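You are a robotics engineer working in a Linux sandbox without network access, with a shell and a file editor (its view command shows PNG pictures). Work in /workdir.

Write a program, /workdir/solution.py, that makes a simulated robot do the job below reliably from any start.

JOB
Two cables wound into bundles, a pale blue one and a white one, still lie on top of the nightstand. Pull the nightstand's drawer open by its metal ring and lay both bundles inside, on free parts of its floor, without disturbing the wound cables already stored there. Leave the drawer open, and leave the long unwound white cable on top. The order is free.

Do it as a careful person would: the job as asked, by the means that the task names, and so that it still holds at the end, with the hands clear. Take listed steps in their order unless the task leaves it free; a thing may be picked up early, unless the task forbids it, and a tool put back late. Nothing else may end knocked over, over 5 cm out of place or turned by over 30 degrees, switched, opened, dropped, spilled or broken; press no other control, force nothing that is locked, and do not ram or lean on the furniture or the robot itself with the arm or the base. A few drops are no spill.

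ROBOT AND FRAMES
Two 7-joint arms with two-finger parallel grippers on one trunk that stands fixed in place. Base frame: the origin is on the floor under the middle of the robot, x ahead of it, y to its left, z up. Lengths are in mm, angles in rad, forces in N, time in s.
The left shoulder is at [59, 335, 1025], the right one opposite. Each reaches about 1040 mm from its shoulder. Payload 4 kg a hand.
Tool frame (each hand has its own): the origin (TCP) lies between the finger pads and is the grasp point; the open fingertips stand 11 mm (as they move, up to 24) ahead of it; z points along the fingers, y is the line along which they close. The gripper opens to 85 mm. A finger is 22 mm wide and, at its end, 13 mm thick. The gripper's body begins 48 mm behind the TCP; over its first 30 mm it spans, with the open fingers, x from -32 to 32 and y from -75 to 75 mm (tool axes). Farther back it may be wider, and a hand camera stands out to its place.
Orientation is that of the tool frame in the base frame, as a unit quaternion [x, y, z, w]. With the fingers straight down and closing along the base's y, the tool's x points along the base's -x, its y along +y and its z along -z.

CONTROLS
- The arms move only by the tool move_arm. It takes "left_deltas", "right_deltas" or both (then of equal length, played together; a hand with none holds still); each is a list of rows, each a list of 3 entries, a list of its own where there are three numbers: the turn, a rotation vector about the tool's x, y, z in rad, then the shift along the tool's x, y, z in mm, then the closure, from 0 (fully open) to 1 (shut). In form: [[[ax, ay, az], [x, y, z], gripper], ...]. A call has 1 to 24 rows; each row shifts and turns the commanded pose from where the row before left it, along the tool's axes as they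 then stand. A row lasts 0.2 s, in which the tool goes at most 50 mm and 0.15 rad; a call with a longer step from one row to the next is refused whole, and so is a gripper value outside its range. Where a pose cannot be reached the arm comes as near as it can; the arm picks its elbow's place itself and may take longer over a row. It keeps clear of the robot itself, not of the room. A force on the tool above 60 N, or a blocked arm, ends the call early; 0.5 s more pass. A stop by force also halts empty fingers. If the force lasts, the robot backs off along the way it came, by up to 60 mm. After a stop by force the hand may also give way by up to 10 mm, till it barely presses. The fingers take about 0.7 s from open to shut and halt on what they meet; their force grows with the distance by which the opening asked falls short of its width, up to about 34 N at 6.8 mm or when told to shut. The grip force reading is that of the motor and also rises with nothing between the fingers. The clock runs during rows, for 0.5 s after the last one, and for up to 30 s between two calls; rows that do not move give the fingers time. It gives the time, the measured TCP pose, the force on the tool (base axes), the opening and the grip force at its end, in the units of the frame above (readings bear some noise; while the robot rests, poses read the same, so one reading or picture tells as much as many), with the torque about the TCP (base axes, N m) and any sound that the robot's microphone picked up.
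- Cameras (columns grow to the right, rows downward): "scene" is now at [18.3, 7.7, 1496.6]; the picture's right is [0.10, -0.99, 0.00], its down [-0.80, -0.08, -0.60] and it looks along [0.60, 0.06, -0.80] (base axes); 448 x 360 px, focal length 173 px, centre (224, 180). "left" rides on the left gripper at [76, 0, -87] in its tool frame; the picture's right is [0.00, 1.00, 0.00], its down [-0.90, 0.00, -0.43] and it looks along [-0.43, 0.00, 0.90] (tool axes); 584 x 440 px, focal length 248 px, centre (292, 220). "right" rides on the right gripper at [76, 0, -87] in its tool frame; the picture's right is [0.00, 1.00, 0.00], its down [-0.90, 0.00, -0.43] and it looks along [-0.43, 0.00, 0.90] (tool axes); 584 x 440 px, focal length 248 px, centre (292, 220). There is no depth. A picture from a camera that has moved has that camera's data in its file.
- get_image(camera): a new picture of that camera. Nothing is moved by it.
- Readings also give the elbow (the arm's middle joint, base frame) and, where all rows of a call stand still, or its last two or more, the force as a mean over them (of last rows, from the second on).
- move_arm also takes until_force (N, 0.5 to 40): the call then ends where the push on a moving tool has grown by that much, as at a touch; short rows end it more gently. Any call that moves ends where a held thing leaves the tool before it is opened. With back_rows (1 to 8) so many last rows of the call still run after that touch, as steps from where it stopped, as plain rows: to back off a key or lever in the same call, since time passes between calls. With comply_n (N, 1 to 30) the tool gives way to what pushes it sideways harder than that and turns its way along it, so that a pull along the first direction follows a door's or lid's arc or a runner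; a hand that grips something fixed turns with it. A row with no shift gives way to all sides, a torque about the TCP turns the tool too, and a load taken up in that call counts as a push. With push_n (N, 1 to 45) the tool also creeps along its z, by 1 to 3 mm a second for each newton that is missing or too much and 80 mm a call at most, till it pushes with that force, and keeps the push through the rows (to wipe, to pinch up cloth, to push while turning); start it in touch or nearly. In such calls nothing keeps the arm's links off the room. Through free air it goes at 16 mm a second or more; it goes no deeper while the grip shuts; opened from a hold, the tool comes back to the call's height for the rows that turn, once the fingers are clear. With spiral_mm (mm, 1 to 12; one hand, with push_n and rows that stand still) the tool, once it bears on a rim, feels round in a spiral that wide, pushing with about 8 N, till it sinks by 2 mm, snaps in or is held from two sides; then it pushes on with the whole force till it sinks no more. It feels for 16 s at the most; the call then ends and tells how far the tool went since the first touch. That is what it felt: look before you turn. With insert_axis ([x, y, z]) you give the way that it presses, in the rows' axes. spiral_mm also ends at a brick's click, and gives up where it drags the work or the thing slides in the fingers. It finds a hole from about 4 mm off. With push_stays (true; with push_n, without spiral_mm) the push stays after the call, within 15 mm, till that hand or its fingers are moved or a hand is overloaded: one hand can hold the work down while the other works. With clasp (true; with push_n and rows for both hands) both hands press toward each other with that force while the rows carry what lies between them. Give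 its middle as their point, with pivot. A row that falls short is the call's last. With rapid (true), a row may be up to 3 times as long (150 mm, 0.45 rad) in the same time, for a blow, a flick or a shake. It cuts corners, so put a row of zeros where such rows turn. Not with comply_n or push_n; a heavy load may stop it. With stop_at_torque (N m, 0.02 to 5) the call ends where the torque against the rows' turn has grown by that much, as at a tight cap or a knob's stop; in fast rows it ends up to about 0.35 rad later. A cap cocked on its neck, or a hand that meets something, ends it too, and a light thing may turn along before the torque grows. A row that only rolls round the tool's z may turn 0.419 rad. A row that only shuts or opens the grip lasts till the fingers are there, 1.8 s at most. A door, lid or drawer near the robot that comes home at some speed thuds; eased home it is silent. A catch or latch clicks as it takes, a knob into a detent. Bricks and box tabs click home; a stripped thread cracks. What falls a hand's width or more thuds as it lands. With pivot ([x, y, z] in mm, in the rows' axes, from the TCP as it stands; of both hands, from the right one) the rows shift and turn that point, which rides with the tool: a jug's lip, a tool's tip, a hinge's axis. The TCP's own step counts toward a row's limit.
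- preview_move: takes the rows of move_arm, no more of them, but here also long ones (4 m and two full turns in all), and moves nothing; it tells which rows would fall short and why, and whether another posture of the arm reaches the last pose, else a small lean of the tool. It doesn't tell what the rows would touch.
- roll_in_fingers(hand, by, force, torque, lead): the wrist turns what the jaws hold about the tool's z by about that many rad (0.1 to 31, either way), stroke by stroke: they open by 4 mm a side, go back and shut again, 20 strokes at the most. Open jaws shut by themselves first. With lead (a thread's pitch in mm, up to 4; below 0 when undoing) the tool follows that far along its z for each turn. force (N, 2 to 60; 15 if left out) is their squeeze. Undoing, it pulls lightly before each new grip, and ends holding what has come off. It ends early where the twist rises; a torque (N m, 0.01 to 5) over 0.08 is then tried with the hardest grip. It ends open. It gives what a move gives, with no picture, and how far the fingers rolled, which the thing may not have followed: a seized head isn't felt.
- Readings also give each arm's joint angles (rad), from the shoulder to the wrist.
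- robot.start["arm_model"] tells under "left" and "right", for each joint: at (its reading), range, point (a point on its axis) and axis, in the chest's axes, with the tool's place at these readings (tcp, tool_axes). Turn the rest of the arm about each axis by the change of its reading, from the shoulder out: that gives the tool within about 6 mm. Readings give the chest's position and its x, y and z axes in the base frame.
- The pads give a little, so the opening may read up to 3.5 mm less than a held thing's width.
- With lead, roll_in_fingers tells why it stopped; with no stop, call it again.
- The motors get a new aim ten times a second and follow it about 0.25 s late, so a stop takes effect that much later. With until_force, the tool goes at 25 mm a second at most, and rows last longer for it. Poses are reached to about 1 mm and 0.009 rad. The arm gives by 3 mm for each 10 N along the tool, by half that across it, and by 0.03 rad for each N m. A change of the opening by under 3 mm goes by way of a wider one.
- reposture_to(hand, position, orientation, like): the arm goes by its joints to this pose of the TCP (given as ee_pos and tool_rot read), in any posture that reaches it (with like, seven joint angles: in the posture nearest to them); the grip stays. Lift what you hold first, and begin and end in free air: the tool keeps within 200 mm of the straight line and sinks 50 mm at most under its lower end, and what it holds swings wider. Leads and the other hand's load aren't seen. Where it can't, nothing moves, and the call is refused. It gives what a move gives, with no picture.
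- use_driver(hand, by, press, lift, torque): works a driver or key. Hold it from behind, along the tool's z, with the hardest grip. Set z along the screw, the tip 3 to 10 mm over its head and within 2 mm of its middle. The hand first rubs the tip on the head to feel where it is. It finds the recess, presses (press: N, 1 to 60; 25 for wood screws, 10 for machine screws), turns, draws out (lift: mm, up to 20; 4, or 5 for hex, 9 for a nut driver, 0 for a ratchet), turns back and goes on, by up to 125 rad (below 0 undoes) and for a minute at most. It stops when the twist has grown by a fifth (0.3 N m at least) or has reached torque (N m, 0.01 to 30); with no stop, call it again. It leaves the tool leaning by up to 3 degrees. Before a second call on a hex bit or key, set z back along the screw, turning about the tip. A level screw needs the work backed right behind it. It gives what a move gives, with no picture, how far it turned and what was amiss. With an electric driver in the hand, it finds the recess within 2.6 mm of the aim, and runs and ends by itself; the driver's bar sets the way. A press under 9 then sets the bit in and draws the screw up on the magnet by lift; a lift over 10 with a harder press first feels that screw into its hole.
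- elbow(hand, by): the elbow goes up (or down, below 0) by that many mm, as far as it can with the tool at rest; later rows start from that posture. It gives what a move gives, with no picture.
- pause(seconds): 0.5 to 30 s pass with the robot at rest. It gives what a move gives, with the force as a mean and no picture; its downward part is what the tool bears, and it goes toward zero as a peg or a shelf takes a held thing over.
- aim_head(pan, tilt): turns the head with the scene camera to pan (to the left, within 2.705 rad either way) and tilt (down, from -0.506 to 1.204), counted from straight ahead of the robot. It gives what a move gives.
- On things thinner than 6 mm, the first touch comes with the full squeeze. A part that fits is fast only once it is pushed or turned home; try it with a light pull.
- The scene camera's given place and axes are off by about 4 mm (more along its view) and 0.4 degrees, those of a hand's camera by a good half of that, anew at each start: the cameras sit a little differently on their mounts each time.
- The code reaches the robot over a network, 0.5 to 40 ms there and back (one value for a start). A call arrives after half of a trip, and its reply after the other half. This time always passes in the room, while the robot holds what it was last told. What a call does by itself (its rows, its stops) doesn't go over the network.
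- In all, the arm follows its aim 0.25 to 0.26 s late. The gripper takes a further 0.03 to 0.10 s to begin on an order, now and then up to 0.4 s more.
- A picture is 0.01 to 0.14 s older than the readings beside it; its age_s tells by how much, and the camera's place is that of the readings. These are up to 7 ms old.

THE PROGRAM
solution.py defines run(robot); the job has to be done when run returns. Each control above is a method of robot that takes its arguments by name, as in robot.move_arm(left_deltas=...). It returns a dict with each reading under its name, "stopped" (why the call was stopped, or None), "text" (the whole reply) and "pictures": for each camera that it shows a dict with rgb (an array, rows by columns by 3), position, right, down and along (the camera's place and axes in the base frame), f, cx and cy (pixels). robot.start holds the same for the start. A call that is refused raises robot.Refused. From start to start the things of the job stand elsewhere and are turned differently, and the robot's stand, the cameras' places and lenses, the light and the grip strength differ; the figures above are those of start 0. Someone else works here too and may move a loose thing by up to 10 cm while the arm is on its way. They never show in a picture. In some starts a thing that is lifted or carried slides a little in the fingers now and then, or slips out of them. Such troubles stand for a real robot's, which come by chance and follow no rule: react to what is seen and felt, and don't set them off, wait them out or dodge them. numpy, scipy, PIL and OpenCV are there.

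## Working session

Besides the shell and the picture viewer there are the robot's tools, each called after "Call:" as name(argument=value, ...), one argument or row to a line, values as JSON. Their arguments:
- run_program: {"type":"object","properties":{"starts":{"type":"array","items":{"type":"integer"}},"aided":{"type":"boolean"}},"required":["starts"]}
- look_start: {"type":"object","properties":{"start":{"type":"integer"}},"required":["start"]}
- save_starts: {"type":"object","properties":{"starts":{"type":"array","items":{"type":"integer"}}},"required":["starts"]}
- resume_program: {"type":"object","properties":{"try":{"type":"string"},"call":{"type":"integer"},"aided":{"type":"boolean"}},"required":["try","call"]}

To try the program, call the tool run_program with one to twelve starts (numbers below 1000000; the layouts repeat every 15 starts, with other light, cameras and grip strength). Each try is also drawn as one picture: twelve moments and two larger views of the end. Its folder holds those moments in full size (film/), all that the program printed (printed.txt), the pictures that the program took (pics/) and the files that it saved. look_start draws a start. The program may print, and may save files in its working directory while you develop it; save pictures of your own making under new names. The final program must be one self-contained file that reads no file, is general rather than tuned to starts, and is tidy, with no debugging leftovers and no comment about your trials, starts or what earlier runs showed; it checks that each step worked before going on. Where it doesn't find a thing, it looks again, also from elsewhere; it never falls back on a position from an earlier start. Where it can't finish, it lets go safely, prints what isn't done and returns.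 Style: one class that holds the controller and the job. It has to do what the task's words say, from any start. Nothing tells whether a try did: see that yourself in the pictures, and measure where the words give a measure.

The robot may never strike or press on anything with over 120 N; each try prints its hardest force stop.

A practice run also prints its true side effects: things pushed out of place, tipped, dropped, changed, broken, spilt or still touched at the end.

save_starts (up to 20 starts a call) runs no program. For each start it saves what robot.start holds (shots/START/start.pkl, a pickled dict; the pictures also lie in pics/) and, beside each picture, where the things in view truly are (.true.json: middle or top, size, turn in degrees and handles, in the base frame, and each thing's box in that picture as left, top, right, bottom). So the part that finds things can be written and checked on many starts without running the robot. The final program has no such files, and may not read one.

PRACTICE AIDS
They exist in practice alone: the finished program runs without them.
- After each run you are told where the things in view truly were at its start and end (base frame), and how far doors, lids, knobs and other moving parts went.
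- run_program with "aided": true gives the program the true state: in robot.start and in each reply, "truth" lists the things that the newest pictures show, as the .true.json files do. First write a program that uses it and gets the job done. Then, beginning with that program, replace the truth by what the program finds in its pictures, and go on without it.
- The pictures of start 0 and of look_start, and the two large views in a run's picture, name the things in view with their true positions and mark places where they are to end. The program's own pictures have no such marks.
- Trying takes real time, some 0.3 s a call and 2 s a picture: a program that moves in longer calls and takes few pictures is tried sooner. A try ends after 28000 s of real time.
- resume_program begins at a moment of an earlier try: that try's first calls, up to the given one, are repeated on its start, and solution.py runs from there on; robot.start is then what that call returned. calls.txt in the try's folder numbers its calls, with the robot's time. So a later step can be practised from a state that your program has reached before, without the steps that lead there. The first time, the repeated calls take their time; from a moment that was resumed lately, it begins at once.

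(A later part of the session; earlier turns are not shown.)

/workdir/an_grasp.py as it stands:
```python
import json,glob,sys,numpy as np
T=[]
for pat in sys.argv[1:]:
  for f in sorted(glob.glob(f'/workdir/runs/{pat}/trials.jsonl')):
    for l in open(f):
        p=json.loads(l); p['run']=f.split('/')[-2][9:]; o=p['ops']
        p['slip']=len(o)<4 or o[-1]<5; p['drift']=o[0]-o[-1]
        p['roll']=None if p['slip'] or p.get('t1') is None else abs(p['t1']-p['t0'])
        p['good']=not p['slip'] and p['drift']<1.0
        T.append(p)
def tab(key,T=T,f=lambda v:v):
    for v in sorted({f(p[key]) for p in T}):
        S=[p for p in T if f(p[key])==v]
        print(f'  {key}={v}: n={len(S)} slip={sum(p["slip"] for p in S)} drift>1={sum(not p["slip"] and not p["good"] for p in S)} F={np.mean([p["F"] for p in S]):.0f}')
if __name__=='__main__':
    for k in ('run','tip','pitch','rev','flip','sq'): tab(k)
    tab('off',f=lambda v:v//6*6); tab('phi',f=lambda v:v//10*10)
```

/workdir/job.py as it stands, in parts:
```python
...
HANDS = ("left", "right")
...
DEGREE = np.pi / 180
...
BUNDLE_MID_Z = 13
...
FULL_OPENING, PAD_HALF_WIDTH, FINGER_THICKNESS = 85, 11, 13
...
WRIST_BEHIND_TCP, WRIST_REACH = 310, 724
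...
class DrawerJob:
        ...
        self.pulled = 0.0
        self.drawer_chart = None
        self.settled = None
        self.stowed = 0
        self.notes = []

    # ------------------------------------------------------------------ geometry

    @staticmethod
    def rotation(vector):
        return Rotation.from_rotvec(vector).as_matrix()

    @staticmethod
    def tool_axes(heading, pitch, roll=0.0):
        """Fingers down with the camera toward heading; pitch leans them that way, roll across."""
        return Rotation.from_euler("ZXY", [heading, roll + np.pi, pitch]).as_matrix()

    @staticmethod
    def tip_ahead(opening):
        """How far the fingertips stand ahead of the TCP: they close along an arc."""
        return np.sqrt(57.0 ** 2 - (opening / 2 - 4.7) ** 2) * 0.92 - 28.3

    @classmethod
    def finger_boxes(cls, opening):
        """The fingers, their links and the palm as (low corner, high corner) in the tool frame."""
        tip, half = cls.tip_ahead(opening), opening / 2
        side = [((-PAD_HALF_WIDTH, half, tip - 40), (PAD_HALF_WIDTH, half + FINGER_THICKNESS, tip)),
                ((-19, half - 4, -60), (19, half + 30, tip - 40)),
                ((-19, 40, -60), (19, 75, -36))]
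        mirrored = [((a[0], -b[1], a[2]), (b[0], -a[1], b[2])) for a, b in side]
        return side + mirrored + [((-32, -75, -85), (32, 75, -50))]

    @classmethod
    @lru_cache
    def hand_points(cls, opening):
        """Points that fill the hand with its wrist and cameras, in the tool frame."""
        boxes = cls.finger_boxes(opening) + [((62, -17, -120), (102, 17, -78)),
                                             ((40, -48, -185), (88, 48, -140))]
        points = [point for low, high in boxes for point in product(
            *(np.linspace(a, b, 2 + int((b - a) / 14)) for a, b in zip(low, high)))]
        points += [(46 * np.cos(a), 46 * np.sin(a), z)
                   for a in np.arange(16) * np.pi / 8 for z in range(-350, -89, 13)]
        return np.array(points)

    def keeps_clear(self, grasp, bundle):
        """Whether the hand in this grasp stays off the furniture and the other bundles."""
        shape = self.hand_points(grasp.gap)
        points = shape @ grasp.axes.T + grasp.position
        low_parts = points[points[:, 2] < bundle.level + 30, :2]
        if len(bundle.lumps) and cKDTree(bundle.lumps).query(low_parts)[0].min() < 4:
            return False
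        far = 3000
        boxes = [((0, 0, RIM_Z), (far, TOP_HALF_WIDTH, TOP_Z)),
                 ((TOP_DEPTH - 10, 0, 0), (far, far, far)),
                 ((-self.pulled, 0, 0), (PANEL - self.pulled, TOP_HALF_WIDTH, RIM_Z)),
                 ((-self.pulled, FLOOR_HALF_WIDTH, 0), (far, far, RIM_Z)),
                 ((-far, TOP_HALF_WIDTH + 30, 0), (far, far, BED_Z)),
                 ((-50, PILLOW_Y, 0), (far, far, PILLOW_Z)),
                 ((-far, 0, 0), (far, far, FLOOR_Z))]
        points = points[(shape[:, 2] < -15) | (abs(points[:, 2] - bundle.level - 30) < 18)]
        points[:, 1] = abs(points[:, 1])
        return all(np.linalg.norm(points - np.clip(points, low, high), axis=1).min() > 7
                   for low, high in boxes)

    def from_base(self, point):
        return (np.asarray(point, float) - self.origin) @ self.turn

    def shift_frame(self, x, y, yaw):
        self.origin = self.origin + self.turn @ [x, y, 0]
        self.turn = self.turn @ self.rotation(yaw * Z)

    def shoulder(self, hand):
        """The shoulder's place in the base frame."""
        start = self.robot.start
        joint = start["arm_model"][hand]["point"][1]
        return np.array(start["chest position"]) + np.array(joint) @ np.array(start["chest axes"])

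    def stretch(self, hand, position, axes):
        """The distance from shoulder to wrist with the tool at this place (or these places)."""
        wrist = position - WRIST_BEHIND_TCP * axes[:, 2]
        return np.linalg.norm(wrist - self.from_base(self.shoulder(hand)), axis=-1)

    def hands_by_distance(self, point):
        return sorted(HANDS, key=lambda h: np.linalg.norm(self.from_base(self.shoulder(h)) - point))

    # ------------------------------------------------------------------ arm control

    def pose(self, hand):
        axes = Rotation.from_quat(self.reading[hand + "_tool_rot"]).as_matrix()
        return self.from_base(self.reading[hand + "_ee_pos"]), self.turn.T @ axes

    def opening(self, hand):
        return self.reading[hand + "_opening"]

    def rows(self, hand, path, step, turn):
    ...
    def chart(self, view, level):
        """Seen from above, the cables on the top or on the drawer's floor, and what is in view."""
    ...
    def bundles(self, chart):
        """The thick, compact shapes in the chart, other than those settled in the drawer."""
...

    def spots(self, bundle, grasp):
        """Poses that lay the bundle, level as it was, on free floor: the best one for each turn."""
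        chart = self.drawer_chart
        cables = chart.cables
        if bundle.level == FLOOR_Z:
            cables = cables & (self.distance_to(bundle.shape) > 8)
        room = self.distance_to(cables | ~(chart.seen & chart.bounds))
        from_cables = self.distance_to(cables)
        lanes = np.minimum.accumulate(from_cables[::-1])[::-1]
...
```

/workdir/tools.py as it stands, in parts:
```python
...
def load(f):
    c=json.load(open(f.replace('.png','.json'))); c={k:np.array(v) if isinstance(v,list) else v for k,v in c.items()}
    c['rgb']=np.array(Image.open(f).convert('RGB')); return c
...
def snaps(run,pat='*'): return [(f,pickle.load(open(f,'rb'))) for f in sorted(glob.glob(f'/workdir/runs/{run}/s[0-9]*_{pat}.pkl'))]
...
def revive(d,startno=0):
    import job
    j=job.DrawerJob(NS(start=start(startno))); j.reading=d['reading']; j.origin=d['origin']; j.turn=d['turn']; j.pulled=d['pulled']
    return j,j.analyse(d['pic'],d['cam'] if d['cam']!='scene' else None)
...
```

Call:
run_program(
  starts=[103,13,22,3,6,14],
  aided=true,
)

```text
start 103: the program ran to its end; ended at 883 s after 740 calls; force stops 0; side effects: none; picture: runs/014_start103/film.png
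truly, at the start (base frame, mm): nightstand drawer middle [850.0, 51.0, 419.0], slid to 0.0 (shut 0.0, open 300.0); wound cable middle [697.0, 169.0, 529.0], turned -10.0 degrees; wound cable middle [714.0, -28.0, 534.0], turned -123.0 degrees; nightstand drawer ring middle [658.0, 51.0, 435.0], turned to 0.0 degrees (shut 0.0, open 100.0); handset middle [514.0, -527.0, 606.0], turned -90.0 degrees
truly, at the end (base frame, mm): nightstand drawer middle [850.0, 51.0, 419.0], slid to 0.0 (shut 0.0, open 300.0); wound cable middle [748.0, 177.0, 529.0], turned -76.0 degrees; wound cable middle [714.0, -28.0, 534.0], turned -123.0 degrees; small plug middle [768.0, 54.0, 523.0], turned 123.0 degrees; charging cable middle [950.0, 80.0, 523.0]; nightstand drawer ring middle [658.0, 51.0, 435.0], turned to 0.0 degrees (shut 0.0, open 100.0); handset middle [514.0, -527.0, 606.0], turned -90.0 degrees; star key middle [473.0, -584.0, 585.0], slid to -0.0 (shut 0.0, open 2.0); seven key middle [497.0, -584.0, 585.0], slid to -0.0 (shut 0.0, open 2.0); four key middle [521.0, -584.0, 585.0], slid to -0.0 (shut 0.0, open 2.0); telephone middle [515.0, -575.0, 571.0], turned -90.0 degrees; one key middle [545.0, -584.0, 585.0], slid to -0.0 (shut 0.0, open 2.0); zero key middle [473.0, -606.0, 585.0], slid to -0.0 (shut 0.0, open 2.0); eight key middle [497.0, -606.0, 585.0], slid to -0.0 (shut 0.0, open 2.0); five key middle [521.0, -606.0, 585.0], slid to -0.0 (shut 0.0, open 2.0); two key middle [545.0, -606.0, 585.0], slid to -0.0 (shut 0.0, open 2.0)
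truly, parts that move: nightstand drawer slides from 0 (shut) to 300 (open) mm: 0 at the start, 0 to 0 on the way, 0 at the end; nightstand drawer ring turns from 0 (shut) to 100 (open) degrees: 0 at the start, 0 to 0 on the way, 0 at the end; room light switch turns from -4 (shut) to 4 (open) degrees: 4.5 at the start, 4.5 to 4.5 on the way, 4.5 at the end; hall light switch turns from -4 (shut) to 4 (open) degrees: 4.5 at the start, 4.5 to 4.5 on the way, 4.5 at the end; please clean switch turns from -4 (shut) to 4 (open) degrees: -4.5 at the start, -4.5 to -4.5 on the way, -4.5 at the end; do not disturb switch turns from -4 (shut) to 4 (open) degrees: -4.5 at the start, -4.5 to -4.5 on the way, -4.5 at the end; star key slides from 0 (shut) to 2 (open) mm: -0 at the start, -0 to -0 on the way, -0 at the end; seven key slides from 0 (shut) to 2 (open) mm: -0 at the start, -0 to -0 on the way, -0 at the end
trials 39

start 13: the program ran to its end; ended at 872 s after 744 calls; force stops 0; side effects: none; picture: runs/014_start13/film.png
truly, at the start (base frame, mm): nightstand drawer middle [850.0, 50.0, 419.0], slid to 0.0 (shut 0.0, open 300.0); wound cable middle [697.0, 169.0, 529.0], turned -10.0 degrees; wound cable middle [714.0, -28.0, 534.0], turned -123.0 degrees; handset middle [514.0, -527.0, 606.0], turned -90.0 degrees; nightstand drawer ring middle [658.0, 50.0, 435.0], turned to 0.0 degrees (shut 0.0, open 100.0); telephone middle [515.0, -575.0, 571.0], turned -90.0 degrees; wide plug middle [883.0, -82.0, 524.0], turned -171.0 degrees; telephone line middle [819.0, -429.0, 544.0]
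truly, at the end (base frame, mm): nightstand drawer middle [850.0, 50.0, 419.0], slid to 0.0 (shut 0.0, open 300.0); wound cable middle [725.0, 172.0, 529.0], turned -119.0 degrees; wound cable middle [714.0, -28.0, 534.0], turned -123.0 degrees; small plug middle [768.0, 53.0, 523.0], turned 123.0 degrees; nightstand drawer ring middle [658.0, 50.0, 435.0], turned to 0.0 degrees (shut 0.0, open 100.0); charging cable middle [950.0, 79.0, 523.0]; handset middle [514.0, -527.0, 606.0], turned -90.0 degrees; star key middle [473.0, -584.0, 585.0], slid to -0.0 (shut 0.0, open 2.0); seven key middle [497.0, -584.0, 585.0], slid to -0.0 (shut 0.0, open 2.0); four key middle [521.0, -584.0, 585.0], slid to -0.0 (shut 0.0, open 2.0); telephone middle [515.0, -575.0, 571.0], turned -90.0 degrees; one key middle [545.0, -584.0, 585.0], slid to -0.0 (shut 0.0, open 2.0); zero key middle [473.0, -606.0, 585.0], slid to -0.0 (shut 0.0, open 2.0); eight key middle [497.0, -606.0, 585.0], slid to -0.0 (shut 0.0, open 2.0); five key middle [521.0, -606.0, 585.0], slid to -0.0 (shut 0.0, open 2.0); two key middle [545.0, -606.0, 585.0], slid to -0.0 (shut 0.0, open 2.0)
truly, parts that move: nightstand drawer slides from 0 (shut) to 300 (open) mm: 0 at the start, 0 to 0 on the way, 0 at the end; nightstand drawer ring turns from 0 (shut) to 100 (open) degrees: 0 at the start, 0 to 0 on the way, 0 at the end; room light switch turns from -4 (shut) to 4 (open) degrees: 4.5 at the start, 4.5 to 4.5 on the way, 4.5 at the end; hall light switch turns from -4 (shut) to 4 (open) degrees: 4.5 at the start, 4.5 to 4.5 on the way, 4.5 at the end; please clean switch turns from -4 (shut) to 4 (open) degrees: -4.5 at the start, -4.5 to -4.5 on the way, -4.5 at the end; do not disturb switch turns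 from -4 (shut) to 4 (open) degrees: -4.5 at the start, -4.5 to -4.5 on the way, -4.5 at the end; star key slides from 0 (shut) to 2 (open) mm: -0 at the start, -0 to -0 on the way, -0 at the end; seven key slides from 0 (shut) to 2 (open) mm: -0 at the start, -0 to -0 on the way, -0 at the end
trials 39

start 22: the program ran to its end; ended at 25 s after 69 calls; force stops 0; side effects: none; picture: runs/014_start22/film.png
truly, at the start (base frame, mm): nightstand drawer middle [900.0, -50.0, 419.0], slid to 0.0 (shut 0.0, open 300.0); wound cable middle [740.0, 14.0, 529.0], turned -97.0 degrees; wound cable middle [761.0, -126.0, 534.0], turned -124.0 degrees
truly, at the end (base frame, mm): nightstand drawer middle [900.0, -50.0, 419.0], slid to 0.0 (shut 0.0, open 300.0); wound cable middle [740.0, 14.0, 529.0], turned -97.0 degrees; wound cable middle [761.0, -126.0, 534.0], turned -124.0 degrees; handset middle [564.0, -627.0, 606.0], turned -90.0 degrees; star key middle [523.0, -684.0, 585.0], slid to -0.0 (shut 0.0, open 2.0); seven key middle [547.0, -684.0, 585.0], slid to -0.0 (shut 0.0, open 2.0); four key middle [571.0, -684.0, 585.0], slid to -0.0 (shut 0.0, open 2.0); telephone middle [565.0, -675.0, 571.0], turned -90.0 degrees; zero key middle [523.0, -706.0, 585.0], slid to -0.0 (shut 0.0, open 2.0); one key middle [595.0, -684.0, 585.0], slid to -0.0 (shut 0.0, open 2.0); eight key middle [547.0, -706.0, 585.0], slid to -0.0 (shut 0.0, open 2.0); handset cord middle [322.0, -683.0, 559.0]
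truly, parts that move: nightstand drawer slides from 0 (shut) to 300 (open) mm: 0 at the start, 0 to 0 on the way, 0 at the end; nightstand drawer ring turns from 0 (shut) to 100 (open) degrees: 0 at the start, 0 to 0 on the way, 0 at the end; room light switch turns from -4 (shut) to 4 (open) degrees: 4.5 at the start, 4.5 to 4.5 on the way, 4.5 at the end; hall light switch turns from -4 (shut) to 4 (open) degrees: 4.5 at the start, 4.5 to 4.5 on the way, 4.5 at the end; wall bed lamp switch turns from -4 (shut) to 4 (open) degrees: -4.5 at the start, -4.5 to -4.5 on the way, -4.5 at the end; window bed lamp switch turns from -4 (shut) to 4 (open) degrees: -4.5 at the start, -4.5 to -4.5 on the way, -4.5 at the end; night light switch turns from -4 (shut) to 4 (open) degrees: -4.5 at the start, -4.5 to -4.5 on the way, -4.5 at the end; please clean switch turns from -4 (shut) to 4 (open) degrees: -4.5 at the start, -4.5 to -4.5 on the way, -4.5 at the end
trials 0

start 3: the program ran to its end; ended at 323 s after 383 calls; force stops 0; side effects: none; picture: runs/014_start3/film.png
truly, at the start (base frame, mm): nightstand drawer middle [900.0, -50.0, 419.0], slid to 0.0 (shut 0.0, open 300.0); wound cable middle [751.0, 171.0, 529.0], turned -116.0 degrees; wound cable middle [855.0, -143.0, 534.0], turned -35.0 degrees; handset middle [564.0, -627.0, 606.0], turned -90.0 degrees; small plug middle [818.0, -47.0, 523.0], turned 123.0 degrees
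truly, at the end (base frame, mm): nightstand drawer middle [900.0, -50.0, 419.0], slid to 0.0 (shut 0.0, open 300.0); wound cable middle [791.0, 85.0, 529.0], turned -112.0 degrees; wound cable middle [855.0, -143.0, 534.0], turned -35.0 degrees; small plug middle [818.0, -47.0, 523.0], turned 123.0 degrees; nightstand drawer ring middle [708.0, -50.0, 435.0], turned to 0.0 degrees (shut 0.0, open 100.0); charging cable middle [1000.0, -21.0, 523.0]; handset middle [564.0, -627.0, 606.0], turned -90.0 degrees; do not disturb switch middle [1141.0, 72.0, 788.0], turned to -4.5 degrees (shut -4.0, open 4.0); please clean switch middle [1141.0, 42.0, 788.0], turned to -4.5 degrees (shut -4.0, open 4.0); hall light switch middle [1141.0, -14.0, 787.0], turned to 4.5 degrees (shut -4.0, open 4.0); star key middle [523.0, -684.0, 585.0], slid to -0.0 (shut 0.0, open 2.0); room light switch middle [1141.0, -44.0, 787.0], turned to 4.5 degrees (shut -4.0, open 4.0); seven key middle [547.0, -684.0, 585.0], slid to -0.0 (shut 0.0, open 2.0); four key middle [571.0, -684.0, 585.0], slid to -0.0 (shut 0.0, open 2.0); telephone middle [565.0, -675.0, 571.0], turned -90.0 degrees; zero key middle [523.0, -706.0, 585.0], slid to -0.0 (shut 0.0, open 2.0)
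truly, parts that move: nightstand drawer slides from 0 (shut) to 300 (open) mm: 0 at the start, 0 to 0 on the way, 0 at the end; nightstand drawer ring turns from 0 (shut) to 100 (open) degrees: 0 at the start, 0 to 0 on the way, 0 at the end; room light switch turns from -4 (shut) to 4 (open) degrees: 4.5 at the start, 4.5 to 4.5 on the way, 4.5 at the end; hall light switch turns from -4 (shut) to 4 (open) degrees: 4.5 at the start, 4.5 to 4.5 on the way, 4.5 at the end; please clean switch turns from -4 (shut) to 4 (open) degrees: -4.5 at the start, -4.5 to -4.5 on the way, -4.5 at the end; do not disturb switch turns from -4 (shut) to 4 (open) degrees: -4.5 at the start, -4.5 to -4.5 on the way, -4.5 at the end; star key slides from 0 (shut) to 2 (open) mm: -0 at the start, -0 to -0 on the way, -0 at the end; seven key slides from 0 (shut) to 2 (open) mm: -0 at the start, -0 to -0 on the way, -0 at the end
trials 14

start 6: the program ran to its end; ended at 859 s after 757 calls; force stops 0; side effects: none; picture: runs/014_start6/film.png
truly, at the start (base frame, mm): nightstand drawer middle [850.0, 50.0, 419.0], slid to 0.0 (shut 0.0, open 300.0); wound cable middle [724.0, 252.0, 529.0], turned -85.0 degrees; wound cable middle [735.0, -47.0, 534.0], turned -143.0 degrees; nightstand drawer ring middle [658.0, 50.0, 435.0], turned to 0.0 degrees (shut 0.0, open 100.0); wide plug middle [883.0, -82.0, 524.0], turned -171.0 degrees; handset middle [514.0, -527.0, 606.0], turned -90.0 degrees
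truly, at the end (base frame, mm): nightstand drawer middle [850.0, 50.0, 419.0], slid to 0.0 (shut 0.0, open 300.0); wound cable middle [756.0, 186.0, 529.0], turned 113.0 degrees; wound cable middle [735.0, -47.0, 534.0], turned -143.0 degrees; small plug middle [768.0, 53.0, 523.0], turned 123.0 degrees; nightstand drawer ring middle [658.0, 50.0, 435.0], turned to 0.0 degrees (shut 0.0, open 100.0); charging cable middle [950.0, 79.0, 523.0]; handset middle [514.0, -527.0, 606.0], turned -90.0 degrees; star key middle [473.0, -584.0, 585.0], slid to -0.0 (shut 0.0, open 2.0); seven key middle [497.0, -584.0, 585.0], slid to -0.0 (shut 0.0, open 2.0); four key middle [521.0, -584.0, 585.0], slid to -0.0 (shut 0.0, open 2.0); telephone middle [515.0, -575.0, 571.0], turned -90.0 degrees; one key middle [545.0, -584.0, 585.0], slid to -0.0 (shut 0.0, open 2.0); zero key middle [473.0, -606.0, 585.0], slid to -0.0 (shut 0.0, open 2.0); eight key middle [497.0, -606.0, 585.0], slid to -0.0 (shut 0.0, open 2.0); five key middle [521.0, -606.0, 585.0], slid to -0.0 (shut 0.0, open 2.0); two key middle [545.0, -606.0, 585.0], slid to -0.0 (shut 0.0, open 2.0)
truly, parts that move: nightstand drawer slides from 0 (shut) to 300 (open) mm: 0 at the start, 0 to 0 on the way, 0 at the end; nightstand drawer ring turns from 0 (shut) to 100 (open) degrees: 0 at the start, 0 to 0 on the way, 0 at the end; room light switch turns from -4 (shut) to 4 (open) degrees: 4.5 at the start, 4.5 to 4.5 on the way, 4.5 at the end; wall bed lamp switch turns from -4 (shut) to 4 (open) degrees: -4.5 at the start, -4.5 to -4.5 on the way, -4.5 at the end; hall light switch turns from -4 (shut) to 4 (open) degrees: 4.5 at the start, 4.5 to 4.5 on the way, 4.5 at the end; window bed lamp switch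 turns from -4 (shut) to 4 (open) degrees: -4.5 at the start, -4.5 to -4.5 on the way, -4.5 at the end; please clean switch turns from -4 (shut) to 4 (open) degrees: -4.5 at the start, -4.5 to -4.5 on the way, -4.5 at the end; do not disturb switch turns from -4 (shut) to 4 (open) degrees: -4.5 at the start, -4.5 to -4.5 on the way, -4.5 at the end
trials 39

start 14: the program ran to its end; ended at 883 s after 673 calls; force stops 0; side effects: none; picture: runs/014_start14/film.png
truly, at the start (base frame, mm): nightstand drawer middle [671.0, 602.0, 419.0], slid to 0.0 (shut 0.0, open 300.0); wound cable middle [500.0, 578.0, 529.0], turned -160.0 degrees; wound cable middle [673.0, 508.0, 534.0], turned -148.0 degrees; small plug middle [611.0, 546.0, 523.0], turned 168.0 degrees; nightstand drawer ring middle [535.0, 466.0, 435.0], turned to 0.0 degrees (shut 0.0, open 100.0); handset cord middle [711.0, -255.0, 559.0]; handset middle [842.0, -44.0, 606.0], turned -45.0 degrees; wide plug middle [788.0, 531.0, 524.0], turned -126.0 degrees; charging cable middle [721.0, 693.0, 523.0]
truly, at the end (base frame, mm): nightstand drawer middle [671.0, 602.0, 419.0], slid to 0.0 (shut 0.0, open 300.0); wound cable middle [510.0, 633.0, 529.0], turned 166.0 degrees; wound cable middle [673.0, 508.0, 534.0], turned -148.0 degrees; small plug middle [611.0, 546.0, 523.0], turned 168.0 degrees; charging cable middle [721.0, 693.0, 523.0]; do not disturb switch middle [755.0, 859.0, 788.0], turned to -4.5 degrees (shut -4.0, open 4.0); please clean switch middle [777.0, 837.0, 788.0], turned to -4.5 degrees (shut -4.0, open 4.0); handset cord middle [711.0, -255.0, 559.0]; hall light switch middle [816.0, 798.0, 787.0], turned to 4.5 degrees (shut -4.0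, open 4.0); room light switch middle [838.0, 776.0, 787.0], turned to 4.5 degrees (shut -4.0, open 4.0); wall bed lamp switch middle [875.0, 739.0, 789.0], turned to -4.5 degrees (shut -4.0, open 4.0)
truly, parts that move: nightstand drawer slides from 0 (shut) to 300 (open) mm: 0 at the start, 0 to 0 on the way, 0 at the end; nightstand drawer ring turns from 0 (shut) to 100 (open) degrees: 0 at the start, 0 to 0 on the way, 0 at the end; wall bed lamp switch turns from -4 (shut) to 4 (open) degrees: -4.5 at the start, -4.5 to -4.5 on the way, -4.5 at the end; window bed lamp switch turns from -4 (shut) to 4 (open) degrees: -4.5 at the start, -4.5 to -4.5 on the way, -4.5 at the end; night light switch turns from -4 (shut) to 4 (open) degrees: -4.5 at the start, -4.5 to -4.5 on the way, -4.5 at the end; do not disturb switch turns from -4 (shut) to 4 (open) degrees: -4.5 at the start, -4.5 to -4.5 on the way, -4.5 at the end; please clean switch turns from -4 (shut) to 4 (open) degrees: -4.5 at the start, -4.5 to -4.5 on the way, -4.5 at the end; hall light switch turns from -4 (shut) to 4 (open) degrees: 4.5 at the start, 4.5 to 4.5 on the way, 4.5 at the end
trials 39
```

```bash
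cd /workdir && python - <<'E'
import sys; sys.argv=['x','014*']; sys.path.insert(0,'/workdir')
from an_grasp import *
tab('run')
for sq in (0,6):
  for zone in (0,1):
    S=[p for p in T if p['sq']==sq and (p['off']<-4)==zone]; print('sq',sq,'goodzone',zone); tab('sq',S); tab('pitch',S); tab('tip',S)
for p in T:
    if not p['good']: print(p['run'],p['n'],'sq',p['sq'],'phi',p['phi'],'off',p['off'],'tip',p['tip'],'pit',p['pitch'],'rev',p['rev'],'w',p['w'],'ez',p['err'][2],'F',p['F'],p['Fe'],'Fz',p['Fz'],p['ops'],p['t0'],p.get('t1'),p.get('dz'))
G=[p for p in T if p['sq']]
print('F',np.percentile([p['F'] for p in G],[0,10,50,90,100]),'Fe',np.percentile([p['Fe'] for p in G if not p['slip']],[0,5,10,50,90,100]),'ns',np.percentile([p['ns'] for p in G],[0,50,100]))
for p in G[:8]: print(p['st'],p['Fe'],p['ops'])
E
```

```text
  run=103: n=39 slip=1 drift>1=16 F=20
  run=13: n=38 slip=0 drift>1=3 F=22
  run=14: n=40 slip=3 drift>1=6 F=12
  run=3: n=14 slip=0 drift>1=7 F=25
  run=6: n=39 slip=3 drift>1=6 F=20
sq 0 goodzone 0
  sq=0: n=24 slip=6 drift>1=6 F=35
  pitch=0: n=5 slip=0 drift>1=1 F=36
  pitch=6: n=6 slip=0 drift>1=2 F=37
  pitch=18: n=4 slip=3 drift>1=0 F=30
  pitch=24: n=4 slip=1 drift>1=1 F=40
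  pitch=32: n=5 slip=2 drift>1=2 F=31
  tip=0.0: n=10 slip=1 drift>1=3 F=39
  tip=1.5: n=5 slip=0 drift>1=1 F=36
  tip=2.5: n=9 slip=5 drift>1=2 F=30
sq 0 goodzone 1
  sq=0: n=28 slip=1 drift>1=1 F=37
  pitch=6: n=7 slip=0 drift>1=0 F=40
  pitch=18: n=8 slip=1 drift>1=0 F=38
  pitch=24: n=8 slip=0 drift>1=0 F=35
  pitch=32: n=5 slip=0 drift>1=1 F=37
  tip=0.0: n=14 slip=0 drift>1=1 F=37
  tip=2.5: n=14 slip=1 drift>1=0 F=38
sq 6 goodzone 0
  sq=6: n=64 slip=0 drift>1=19 F=11
  pitch=6: n=18 slip=0 drift>1=1 F=11
  pitch=18: n=19 slip=0 drift>1=8 F=10
  pitch=24: n=14 slip=0 drift>1=5 F=12
  pitch=32: n=13 slip=0 drift>1=5 F=9
  tip=0.0: n=34 slip=0 drift>1=8 F=11
  tip=2.5: n=30 slip=0 drift>1=11 F=10
sq 6 goodzone 1
  sq=6: n=54 slip=0 drift>1=12 F=12
  pitch=6: n=17 slip=0 drift>1=0 F=12
  pitch=18: n=17 slip=0 drift>1=5 F=13
  pitch=24: n=11 slip=0 drift>1=5 F=12
  pitch=32: n=9 slip=0 drift>1=2 F=12
  tip=0.0: n=27 slip=0 drift>1=7 F=12
  tip=2.5: n=27 slip=0 drift>1=5 F=12
103 0 sq 0 phi 0 off 6 tip 1.5 pit 0 rev 0 w 44.5 ez -1.0 F 40.2 41.0 Fz 3.6 [37.8, 29.0, 29.0, 29.0] 10 21 -0.6
103 8 sq 6 phi 0 off -18 tip 2.5 pit 24 rev 0 w 49.0 ez 0.4 F 9.0 0.0 Fz 2.1 [47.2, 44.4, 44.4, 44.4] 10 10 -25.2
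103 9 sq 0 phi -18 off -17 tip 2.5 pit 18 rev 1 w 52.1 ez 0.2 F 43.4 35.1 Fz 0.9 [50.5, 0.0] 10 None None
103 10 sq 6 phi -17 off -5 tip 0.0 pit 32 rev 1 w 38.7 ez -0.4 F 13.6 0.1 Fz 1.0 [28.9, 28.9, 24.8, 24.8] 10 10 -26.0
103 11 sq 6 phi 25 off -10 tip 0.0 pit 24 rev 0 w 56.9 ez 1.6 F 11.0 8.4 Fz 4.3 [33.6, 32.6, 32.6, 32.6] 10 12 -5.0
103 13 sq 6 phi -12 off 12 tip 2.5 pit 18 rev 0 w 46.1 ez 0.4 F 7.0 0.1 Fz 2.6 [43.6, 41.8, 41.8, 41.8] 10 10 -22.8
103 14 sq 6 phi 20 off -17 tip 2.5 pit 18 rev 0 w 46.1 ez -1.1 F 7.6 0.1 Fz 1.0 [34.2, 31.3, 31.3, 31.3] 10 10 -24.3
103 16 sq 6 phi -14 off 7 tip 0.0 pit 24 rev 0 w 43.9 ez 0.0 F 7.2 0.0 Fz 3.2 [39.1, 36.7, 36.7, 36.7] 10 10 -26.1
103 17 sq 6 phi 19 off -18 tip 0.0 pit 18 rev 0 w 38.6 ez 1.1 F 8.5 0.0 Fz 1.9 [33.2, 30.9, 30.9, 30.9] 10 10 -24.3
103 23 sq 6 phi 6 off 7 tip 2.5 pit 18 rev 0 w 47.0 ez -1.3 F 10.7 0.0 Fz 8.6 [36.1, 33.1, 33.1, 33.1] 10 10 -23.1
103 24 sq 6 phi 9 off -14 tip 0.0 pit 32 rev 0 w 42.9 ez -1.6 F 11.9 0.1 Fz 3.2 [32.5, 29.0, 29.0, 29.0] 10 10 -25.3
103 26 sq 6 phi 19 off 3 tip 0.0 pit 18 rev 0 w 61.4 ez -1.1 F 11.4 0.0 Fz 7.0 [44.8, 41.1, 41.1, 41.1] 10 10 -24.6
103 27 sq 6 phi -13 off -14 tip 2.5 pit 24 rev 0 w 50.9 ez -0.5 F 13.1 7.5 Fz 2.5 [50.6, 49.2, 49.2, 49.2] 10 5 -3.0
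103 31 sq 6 phi 17 off 11 tip 2.5 pit 6 rev 0 w 54.2 ez 0.5 F 7.6 0.0 Fz 7.9 [35.7, 33.8, 33.8, 33.8] 10 10 -26.8
103 32 sq 0 phi 17 off 5 tip 0.0 pit 6 rev 1 w 58.7 ez 0.9 F 42.8 40.3 Fz 4.5 [37.4, 28.5, 28.5, 28.5] 10 19 -4.9
103 35 sq 6 phi -22 off -16 tip 2.5 pit 18 rev 1 w 54.0 ez 0.4 F 14.3 4.5 Fz 0.1 [50.8, 50.8, 48.0, 48.0] 10 4 -3.3
103 37 sq 6 phi 2 off 13 tip 0.0 pit 32 rev 0 w 48.6 ez -0.3 F 9.9 0.0 Fz 4.9 [44.4, 40.7, 40.7, 40.7] 10 10 -19.3
13 7 sq 0 phi -7 off 12 tip 0.0 pit 24 rev 0 w 46.0 ez 0.3 F 39.5 33.0 Fz 13.9 [24.1, 20.7, 20.7, 20.7] 10 29 -13.8
13 9 sq 6 phi -6 off -1 tip 0.0 pit 18 rev 0 w 39.2 ez -0.7 F 14.3 0.1 Fz 3.7 [38.4, 34.8, 34.8, 34.8] 10 10 -24.2
13 10 sq 6 phi -8 off 10 tip 0.0 pit 24 rev 0 w 45.0 ez -1.4 F 16.1 0.1 Fz 4.8 [44.8, 39.5, 40.9, 40.9] 10 10 -19.7
14 1 sq 6 phi 3 off 3 tip 0.0 pit 18 rev 1 w 43.6 ez -0.1 F 6.1 0.1 Fz -0.2 [41.6, 39.6, 39.6, 39.6] 10 10 -25.3
14 3 sq 0 phi -10 off 10 tip 2.5 pit 6 rev 0 w 45.2 ez -0.8 F 19.3 19.1 Fz -0.4 [45.3, 45.3, 42.6, 42.6] 10 16 0.1
14 12 sq 0 phi 9 off 6 tip 2.5 pit 18 rev 1 w 47.9 ez 0.6 F 19.6 15.5 Fz 2.0 [43.5, 42.9, 0.0] 10 None None
14 19 sq 6 phi -2 off 6 tip 2.5 pit 24 rev 0 w 44.0 ez -0.9 F 9.3 0.0 Fz 4.0 [39.7, 39.7, 36.6, 36.6] 10 10 -26.8
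14 20 sq 6 phi 18 off 8 tip 2.5 pit 32 rev 0 w 57.4 ez -0.6 F 7.5 0.1 Fz 3.4 [43.0, 41.6, 40.3, 40.3] 10 10 -26.5
14 32 sq 6 phi 16 off -6 tip 0.0 pit 18 rev 0 w 52.6 ez -0.6 F 12.3 0.1 Fz 7.3 [37.5, 35.4, 32.1, 32.1] 10 10 -24.5
14 33 sq 6 phi -5 off 8 tip 2.5 pit 24 rev 0 w 44.7 ez -1.1 F 9.2 0.1 Fz 2.4 [40.4, 40.0, 37.3, 37.3] 10 10 -24.9
14 34 sq 0 phi -1 off 2 tip 2.5 pit 32 rev 1 w 41.8 ez -0.5 F 19.0 16.3 Fz 0.4 [40.7, 0.1] 10 None None
14 39 sq 0 phi 23 off 6 tip 2.5 pit 18 rev 1 w 64.1 ez 1.4 F 19.7 16.5 Fz -0.5 [46.1, 0.0] 10 None None
3 4 sq 6 phi 20 off 7 tip 2.5 pit 32 rev 0 w 60.7 ez -1.3 F 7.0 0.1 Fz 2.8 [41.8, 39.6, 39.6, 39.6] 10 10 -22.8
3 6 sq 0 phi -4 off 10 tip 2.5 pit 32 rev 0 w 45.7 ez -1.4 F 41.8 41.7 Fz 10.6 [21.6, 19.5, 19.5, 19.5] 10 25 -9.2
3 8 sq 6 phi 12 off 1 tip 2.5 pit 18 rev 0 w 52.1 ez 1.3 F 7.2 0.2 Fz 4.7 [37.0, 35.5, 35.5, 35.5] 10 10 -19.0
3 10 sq 6 phi 24 off -16 tip 2.5 pit 24 rev 0 w 49.2 ez 0.1 F 9.0 0.0 Fz 0.0 [32.8, 31.7, 31.7, 31.7] 10 10 -24.7
3 11 sq 0 phi 6 off 12 tip 0.0 pit 32 rev 0 w 49.6 ez 0.4 F 42.2 42.0 Fz 12.4 [21.0, 17.6, 15.8, 15.8] 10 34 -19.1
3 12 sq 6 phi 9 off 6 tip 2.5 pit 18 rev 0 w 47.9 ez -0.2 F 8.5 0.1 Fz 3.7 [38.9, 36.4, 36.4, 36.4] 10 10 -20.7
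3 13 sq 0 phi 13 off -18 tip 0.0 pit 32 rev 0 w 37.8 ez -0.3 F 41.6 41.5 Fz 2.3 [30.2, 26.9, 26.9, 26.9] 10 6 -5.3
6 2 sq 6 phi 18 off -18 tip 0.0 pit 18 rev 0 w 38.5 ez 0.6 F 14.2 0.1 Fz 2.6 [34.4, 33.9, 33.9, 31.5] 10 10 -26.4
6 3 sq 0 phi 13 off 12 tip 2.5 pit 32 rev 0 w 52.4 ez 0.7 F 31.2 30.5 Fz 9.0 [23.7, 17.1, 0.1] 10 None None
6 8 sq 6 phi 10 off 5 tip 0.0 pit 18 rev 0 w 50.1 ez -0.9 F 6.4 0.0 Fz 3.4 [45.0, 42.4, 42.4, 42.4] 10 10 -24.8
6 9 sq 6 phi 15 off -13 tip 0.0 pit 24 rev 0 w 46.1 ez -0.1 F 26.6 0.2 Fz 3.2 [33.0, 33.0, 31.9, 31.9] 10 10 -16.4
6 11 sq 0 phi -10 off 10 tip 2.5 pit 18 rev 0 w 45.2 ez -0.1 F 37.9 30.6 Fz 7.5 [23.5, 18.8, 0.3] 10 None None
6 12 sq 6 phi 8 off 2 tip 2.5 pit 32 rev 0 w 48.5 ez 0.1 F 6.6 0.0 Fz 0.1 [27.2, 25.0, 25.0, 25.0] 10 10 -25.1
6 23 sq 6 phi 7 off 1 tip 2.5 pit 24 rev 0 w 47.6 ez 0.7 F 13.9 0.1 Fz 4.3 [24.8, 20.4, 20.4, 20.4] 10 10 -24.9
6 24 sq 0 phi 20 off 12 tip 0.0 pit 24 rev 0 w 55.2 ez -0.9 F 37.7 28.3 Fz 16.0 [28.1, 28.1, 0.4] 10 None None
6 39 sq 6 phi 22 off 3 tip 0.0 pit 32 rev 1 w 65.7 ez -0.8 F 13.1 4.5 Fz 2.5 [40.5, 37.2, 37.2, 37.2] 10 19 -9.4
F [ 0.1   6.97 10.65 16.23 26.6 ] Fe [ 0.    0.    0.07  8.4  15.56 19.8 ] ns [ 3.  6. 17.]
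[[32.7, 32.7, 0.6], [29.5, 31.4, 4.8], [26.3, 31.5, 17.6]] 17.4 [31.5, 31.5, 31.5, 31.5]
[[34.4, 33.8, 0.0], [31.2, 32.7, 4.4], [28.0, 32.7, 14.7]] 14.5 [32.7, 32.7, 32.7, 32.7]
[[52.6, 52.4, 0.1], [49.4, 50.5, 2.2], [46.2, 50.5, 14.4]] 14.1 [50.5, 50.5, 50.5, 50.5]
[[44.6, 44.1, 0.1], [41.4, 42.4, 2.8], [38.2, 41.2, 9.9]] 8.7 [41.2, 41.2, 41.2, 41.2]
[[52.6, 53.0, 0.0], [49.4, 51.1, 3.5], [46.2, 51.1, 19.1]] 19.0 [51.1, 51.1, 51.1, 51.1]
[[51.0, 51.0, 0.0], [47.8, 48.5, 1.2], [44.6, 47.2, 9.0]] 0.0 [47.2, 44.4, 44.4, 44.4]
[[31.1, 31.3, 0.4], [27.9, 29.3, 3.6], [24.7, 28.9, 13.6]] 0.1 [28.9, 28.9, 24.8, 24.8]
[[36.5, 36.1, 0.5], [33.3, 33.7, 1.3], [30.1, 33.6, 11.0]] 8.4 [33.6, 32.6, 32.6, 32.6]
```

```bash
cd /workdir && python - <<'E'
s=open('job.py').read()
a=s.index("    @staticmethod\n    def pinch(bundle, heading, pitch):"); b=s.index("    def spots(self, bundle, grasp):")
new='''    @staticmethod
    def section(bundle, heading):
        """The bundle's two flanks at each mm along the heading, and the cables around it."""
        frame = np.array([[np.cos(heading), -np.sin(heading)], [np.sin(heading), np.cos(heading)]])
        along, across = ((bundle.points - bundle.centre) @ frame).T
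        stations, index = np.unique(along.round(), return_inverse=True)
        low, high = np.full(len(stations), np.inf), np.full(len(stations), -np.inf)
        np.minimum.at(low, index, across)
        np.maximum.at(high, index, across)
        return SimpleNamespace(frame=frame, stations=stations, low=low, high=high,
                               origin=bundle.centre, others=(bundle.others - bundle.centre) @ frame)

    @staticmethod
    def pinch(section, pitch):
        """The best pinch across the section, or None: slim, off the plugs and deep where it bears."""
        stations, low, high = section.stations, section.low, section.high
        slope, half = max(np.tan(pitch), 0.01), PAD_HALF_WIDTH * np.cos(pitch)
        options = []
        for offset in range(-18, 19, 2):
            # How high the edge of a leaning pad runs above its lowest corner.
            ahead = stations - offset + half
            edge = np.where(ahead > 2 * half, np.inf, np.maximum(ahead * slope, -ahead / slope))
            band = edge < BUNDLE_MID_Z
            if not band.any():
                continue
            first, last = low[band].min(), high[band].max()
            middle, width = (first + last) / 2, last - first
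            contacts = band & (low < first + 2), band & (high > last - 2)
            shallow = max(edge[contact].min() for contact in contacts)
            skew = abs(stations[contacts[0], None] - stations[contacts[1]]).min()
            near = (stations > stations[band][0] - 5) & (stations < stations[band][-1] + 5)
            bulk = np.mean((high - low)[near] ** 3) ** (1 / 3)
            needed = 2 * max(high[near].max() - middle, middle - low[near].min())
            gap = min(round(needed) + 14, FULL_OPENING)
            outside = abs(section.others - (offset, middle)) - (17, gap / 2 + FINGER_THICKNESS)
            room = outside.max(axis=1).min(initial=20)
            if needed < FULL_OPENING - 8:
                lag = (BUNDLE_MID_Z - PAD_HALF_WIDTH * np.sin(pitch)) * slope
                options.append(SimpleNamespace(
                    cost=(bulk / 3 + width / 10 + abs(offset) / 20 + skew / 8 + shallow / 3
                          + np.clip(6 - room, 0, 20) / 3),
                    centre=section.origin + section.frame @ (offset - lag, middle),
                    width=width, gap=gap, tip_height=1.5 if room > 0 else 5.5))
        return min(options, key=lambda option: option.cost, default=None)

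    def seat(self, pinch, axes, level):
        """The TCP's place with the fingertips just off the surface, and the pads' bite there."""
        tilt_x, tilt_y, steepness = abs(axes[2])
        lowest = max(self.tip_ahead(w) * steepness + PAD_HALF_WIDTH * tilt_x + (w / 2 + 7) * tilt_y
                     for w in (pinch.gap, pinch.width))
        back = (lowest + pinch.tip_height - BUNDLE_MID_Z) / steepness
        position = np.append(pinch.centre, level + BUNDLE_MID_Z) - back * axes[:, 2]
        return position, self.tip_ahead(pinch.width) - back + 6 * tilt_x - pinch.width / 2 * tilt_y

    def grasps(self, bundle, current):
        """The grasps within reach, best first; those like the current one are preferred."""
        shoulders = {hand: self.from_base(self.shoulder(hand)) for hand in HANDS}
        sections = {heading: self.section(bundle, heading) for heading in np.arange(36) * 10 * DEGREE}
        found = []
        for heading, pitch in product(sections, np.arange(0, 61, 6) * DEGREE):
            pinch = self.pinch(sections[heading], pitch)
            for roll in np.arange(-16, 17, 4) * DEGREE if pinch else ():
                axes = self.tool_axes(heading, pitch, roll)
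                position, bite = self.seat(pinch, axes, bundle.level)
                for hand, shoulder in shoulders.items():
                    stretch = np.linalg.norm(position - WRIST_BEHIND_TCP * axes[:, 2] - shoulder)
                    if stretch > WRIST_REACH or bite < 1:
                        continue
                    bearing = np.arctan2(*(position - shoulder)[1::-1])
                    cost = (pinch.cost + 3 * pitch + 4 * abs(roll) + max(0, 9 - bite) / 3
                            + max(0, stretch - WRIST_REACH + 20) / 25
                            + 0.4 * (1 - np.cos(heading - bearing)))
                    if current:
                        cost += 2 * (hand != current.hand) + 1.5 * np.linalg.norm(axes - current.axes)
                    found.append(SimpleNamespace(hand=hand, position=position, axes=axes, cost=cost,
                                                 gap=pinch.gap, width=pinch.width, heading=heading))
        return sorted(found, key=lambda grasp: grasp.cost)

'''
open('job.py','w').write(s[:a]+new+s[b:])
E
cat > t_pinch.py <<'E'
from tools import *
import job,time,sys
def truth(n):
    T=json.load(open(glob.glob(f'/workdir/shots/{n%15}/pics/*scene.true.json')[0]))['things']
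    out={}
    for k in range(n%15,54,15):
        for f in glob.glob(f'/workdir/shots/{k}/pics/*.true.json'):
            for t in json.load(open(f))['things']:
                if t['name']=='wound cable' and t['centre'][2]>500: out[int(t['size'][0])]=t
    return out
ims=[];lab=[]
for d0 in sorted(glob.glob('/workdir/runs/01[012]_*')+glob.glob('/workdir/runs/009_*')):
    run=d0.split('/')[-1]; n=int(run.split('start')[1]); TT=truth(n); done=set()
    for f,d in snaps(run,'home_in')+snaps(run,'*look*'):
        j,v=revive(d,n%15); c=j.chart(v,520); B=j.bundles(c)
        for b in B:
            for L,t in TT.items():
                ct=j.from_base(t['centre'])
                if np.linalg.norm(ct[:2]-b.centre)>12 or not b.whole or L in done or np.linalg.norm(j.pose(d['cam'])[0][:2]-b.centre)>80: continue
                done.add(L); t0=time.time(); G=[g for g in j.grasps(b,None)[:40] if j.keeps_clear(g,b)]; dt=time.time()-t0
                if not G: print(run,L,'none'); continue
                g=G[0]; th=np.radians(t['yaw'])-np.arctan2(j.turn[1,0],j.turn[0,0])
                tip=g.position+g.axes[:,2]*j.tip_ahead(g.width); dd=np.degrees(g.heading-th); phi=(dd+90)%180-90; rev=int(abs((dd+180)%360-180)>90)
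                e=np.array([np.cos(th+np.radians(phi)),np.sin(th+np.radians(phi))]); c0=ct[:2]+8*np.array([-np.sin(th),np.cos(th)])*(L==74)
                print(run,L,g.hand,f'phi {phi:4.0f} off {(tip[:2]-c0)@e:4.0f} rev {rev} head {np.degrees(g.heading):4.0f} pitch {np.degrees(np.arcsin(g.axes[2,0])):3.0f} roll {np.degrees(np.arcsin(g.axes[2,1])):3.0f} w {g.width:.0f} gap {g.gap} cost {g.cost:.1f} {dt:.1f}s')
E
python t_pinch.py | sort -k2,2 -s
```

```text
009_start0 74 left phi  -62 off   25 rev 1 head  350 pitch  54 roll   0 w 35 gap 58 cost 18.6 1.9s
009_start11 74 left phi   -8 off   -5 rev 1 head   20 pitch   0 roll   0 w 38 gap 55 cost 14.6 1.8s
009_start14 74 left phi   -5 off   -9 rev 1 head  330 pitch   0 roll   0 w 34 gap 66 cost 14.0 1.6s
009_start16 74 left phi   -2 off   -9 rev 1 head  270 pitch   0 roll  -4 w 34 gap 62 cost 14.6 1.8s
009_start27 74 left phi   -6 off   -3 rev 1 head    0 pitch  18 roll   0 w 39 gap 57 cost 16.2 1.9s
009_start38 74 left phi  -13 off   -1 rev 0 head  310 pitch   0 roll   0 w 37 gap 59 cost 14.4 1.5s
010_start14 74 left phi   -5 off  -10 rev 1 head  330 pitch   0 roll   0 w 34 gap 77 cost 14.7 1.6s
010_start22 74 left phi   47 off  -24 rev 0 head  310 pitch  54 roll   0 w 27 gap 43 cost 14.9 1.7s
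010_start3 74 left phi  -14 off   -4 rev 1 head   50 pitch   6 roll   4 w 37 gap 58 cost 15.4 1.8s
010_start38 74 left phi   -3 off   -5 rev 0 head  320 pitch   0 roll  -4 w 35 gap 63 cost 14.4 1.5s
011_start101 74 left phi   -8 off   -5 rev 1 head   20 pitch   0 roll   0 w 37 gap 55 cost 14.5 1.7s
011_start102 74 left phi   -7 off   -4 rev 1 head    0 pitch  18 roll   0 w 39 gap 57 cost 16.5 1.6s
011_start103 74 left phi  -10 off   -4 rev 0 head  340 pitch  -0 roll   0 w 33 gap 56 cost 13.7 1.7s
011_start105 74 left phi  -61 off   27 rev 1 head  350 pitch  54 roll   0 w 36 gap 59 cost 19.5 1.5s
011_start106 74 left phi  -12 off   -4 rev 1 head  260 pitch   0 roll  -4 w 36 gap 67 cost 15.6 1.8s
011_start107 74 left phi   -3 off   -6 rev 0 head   50 pitch   0 roll   4 w 34 gap 60 cost 14.6 1.4s
011_start110 74 left phi    3 off  -12 rev 0 head  300 pitch  12 roll   0 w 35 gap 65 cost 15.2 1.5s
011_start111 74 left phi   -5 off   -9 rev 0 head  270 pitch   0 roll   0 w 33 gap 61 cost 14.0 1.9s
012_start102 74 left phi   -7 off   -4 rev 1 head    0 pitch  18 roll   0 w 39 gap 57 cost 16.5 1.6s
012_start103 74 left phi  -10 off   -4 rev 0 head  340 pitch  -0 roll   0 w 33 gap 56 cost 13.8 2.4s
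012_start106 74 left phi  -12 off   -4 rev 1 head  260 pitch   0 roll  -4 w 35 gap 70 cost 15.5 2.6s
009_start0 96 right phi    3 off   -7 rev 1 head    0 pitch  36 roll   0 w 30 gap 52 cost 17.8 1.8s
009_start11 96 left phi    3 off   -0 rev 0 head    0 pitch  30 roll   0 w 27 gap 47 cost 13.8 2.1s
009_start14 96 left phi    3 off   -2 rev 1 head  350 pitch   0 roll   0 w 27 gap 47 cost 11.3 1.6s
009_start16 96 right phi   -5 off   -4 rev 0 head   60 pitch  18 roll   0 w 31 gap 49 cost 14.3 1.6s
010_start14 96 left phi    3 off   -2 rev 1 head  350 pitch   0 roll   0 w 27 gap 45 cost 11.1 2.1s
010_start22 96 right phi    4 off   -0 rev 1 head   60 pitch  12 roll   0 w 27 gap 47 cost 12.2 1.6s
010_start3 96 right phi    5 off   -1 rev 0 head  330 pitch  36 roll  -4 w 30 gap 51 cost 17.4 1.8s
010_start38 96 right phi    1 off    2 rev 0 head    0 pitch  12 roll   0 w 26 gap 46 cost 12.6 1.9s
011_start101 96 left phi    2 off    8 rev 0 head    0 pitch  54 roll   0 w 28 gap 48 cost 16.0 2.1s
011_start102 96 right phi   -4 off   -0 rev 1 head   40 pitch  18 roll   0 w 30 gap 49 cost 13.9 1.3s
011_start103 96 right phi    3 off   -3 rev 1 head   60 pitch  12 roll   0 w 26 gap 46 cost 11.9 1.9s
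011_start105 96 right phi    4 off   -5 rev 1 head    0 pitch  36 roll   0 w 32 gap 52 cost 17.9 1.6s
011_start106 96 right phi    5 off   -3 rev 0 head   70 pitch  18 roll   4 w 29 gap 50 cost 14.6 1.4s
011_start107 96 right phi   -3 off   -1 rev 1 head  110 pitch   0 roll  12 w 29 gap 50 cost 14.7 1.2s
011_start110 96 right phi    2 off   -3 rev 0 head   80 pitch   6 roll  12 w 27 gap 47 cost 14.8 1.6s
011_start111 96 right phi    3 off   -3 rev 1 head   40 pitch  12 roll   0 w 25 gap 46 cost 11.6 2.2s
012_start102 96 right phi   -5 off   -1 rev 1 head   40 pitch  18 roll   0 w 29 gap 49 cost 13.6 1.4s
012_start103 96 right phi    2 off   -4 rev 1 head   60 pitch  12 roll   0 w 26 gap 45 cost 12.0 2.2s
012_start106 96 right phi    5 off   -3 rev 0 head   70 pitch  18 roll   4 w 29 gap 50 cost 14.7 2.5s
```

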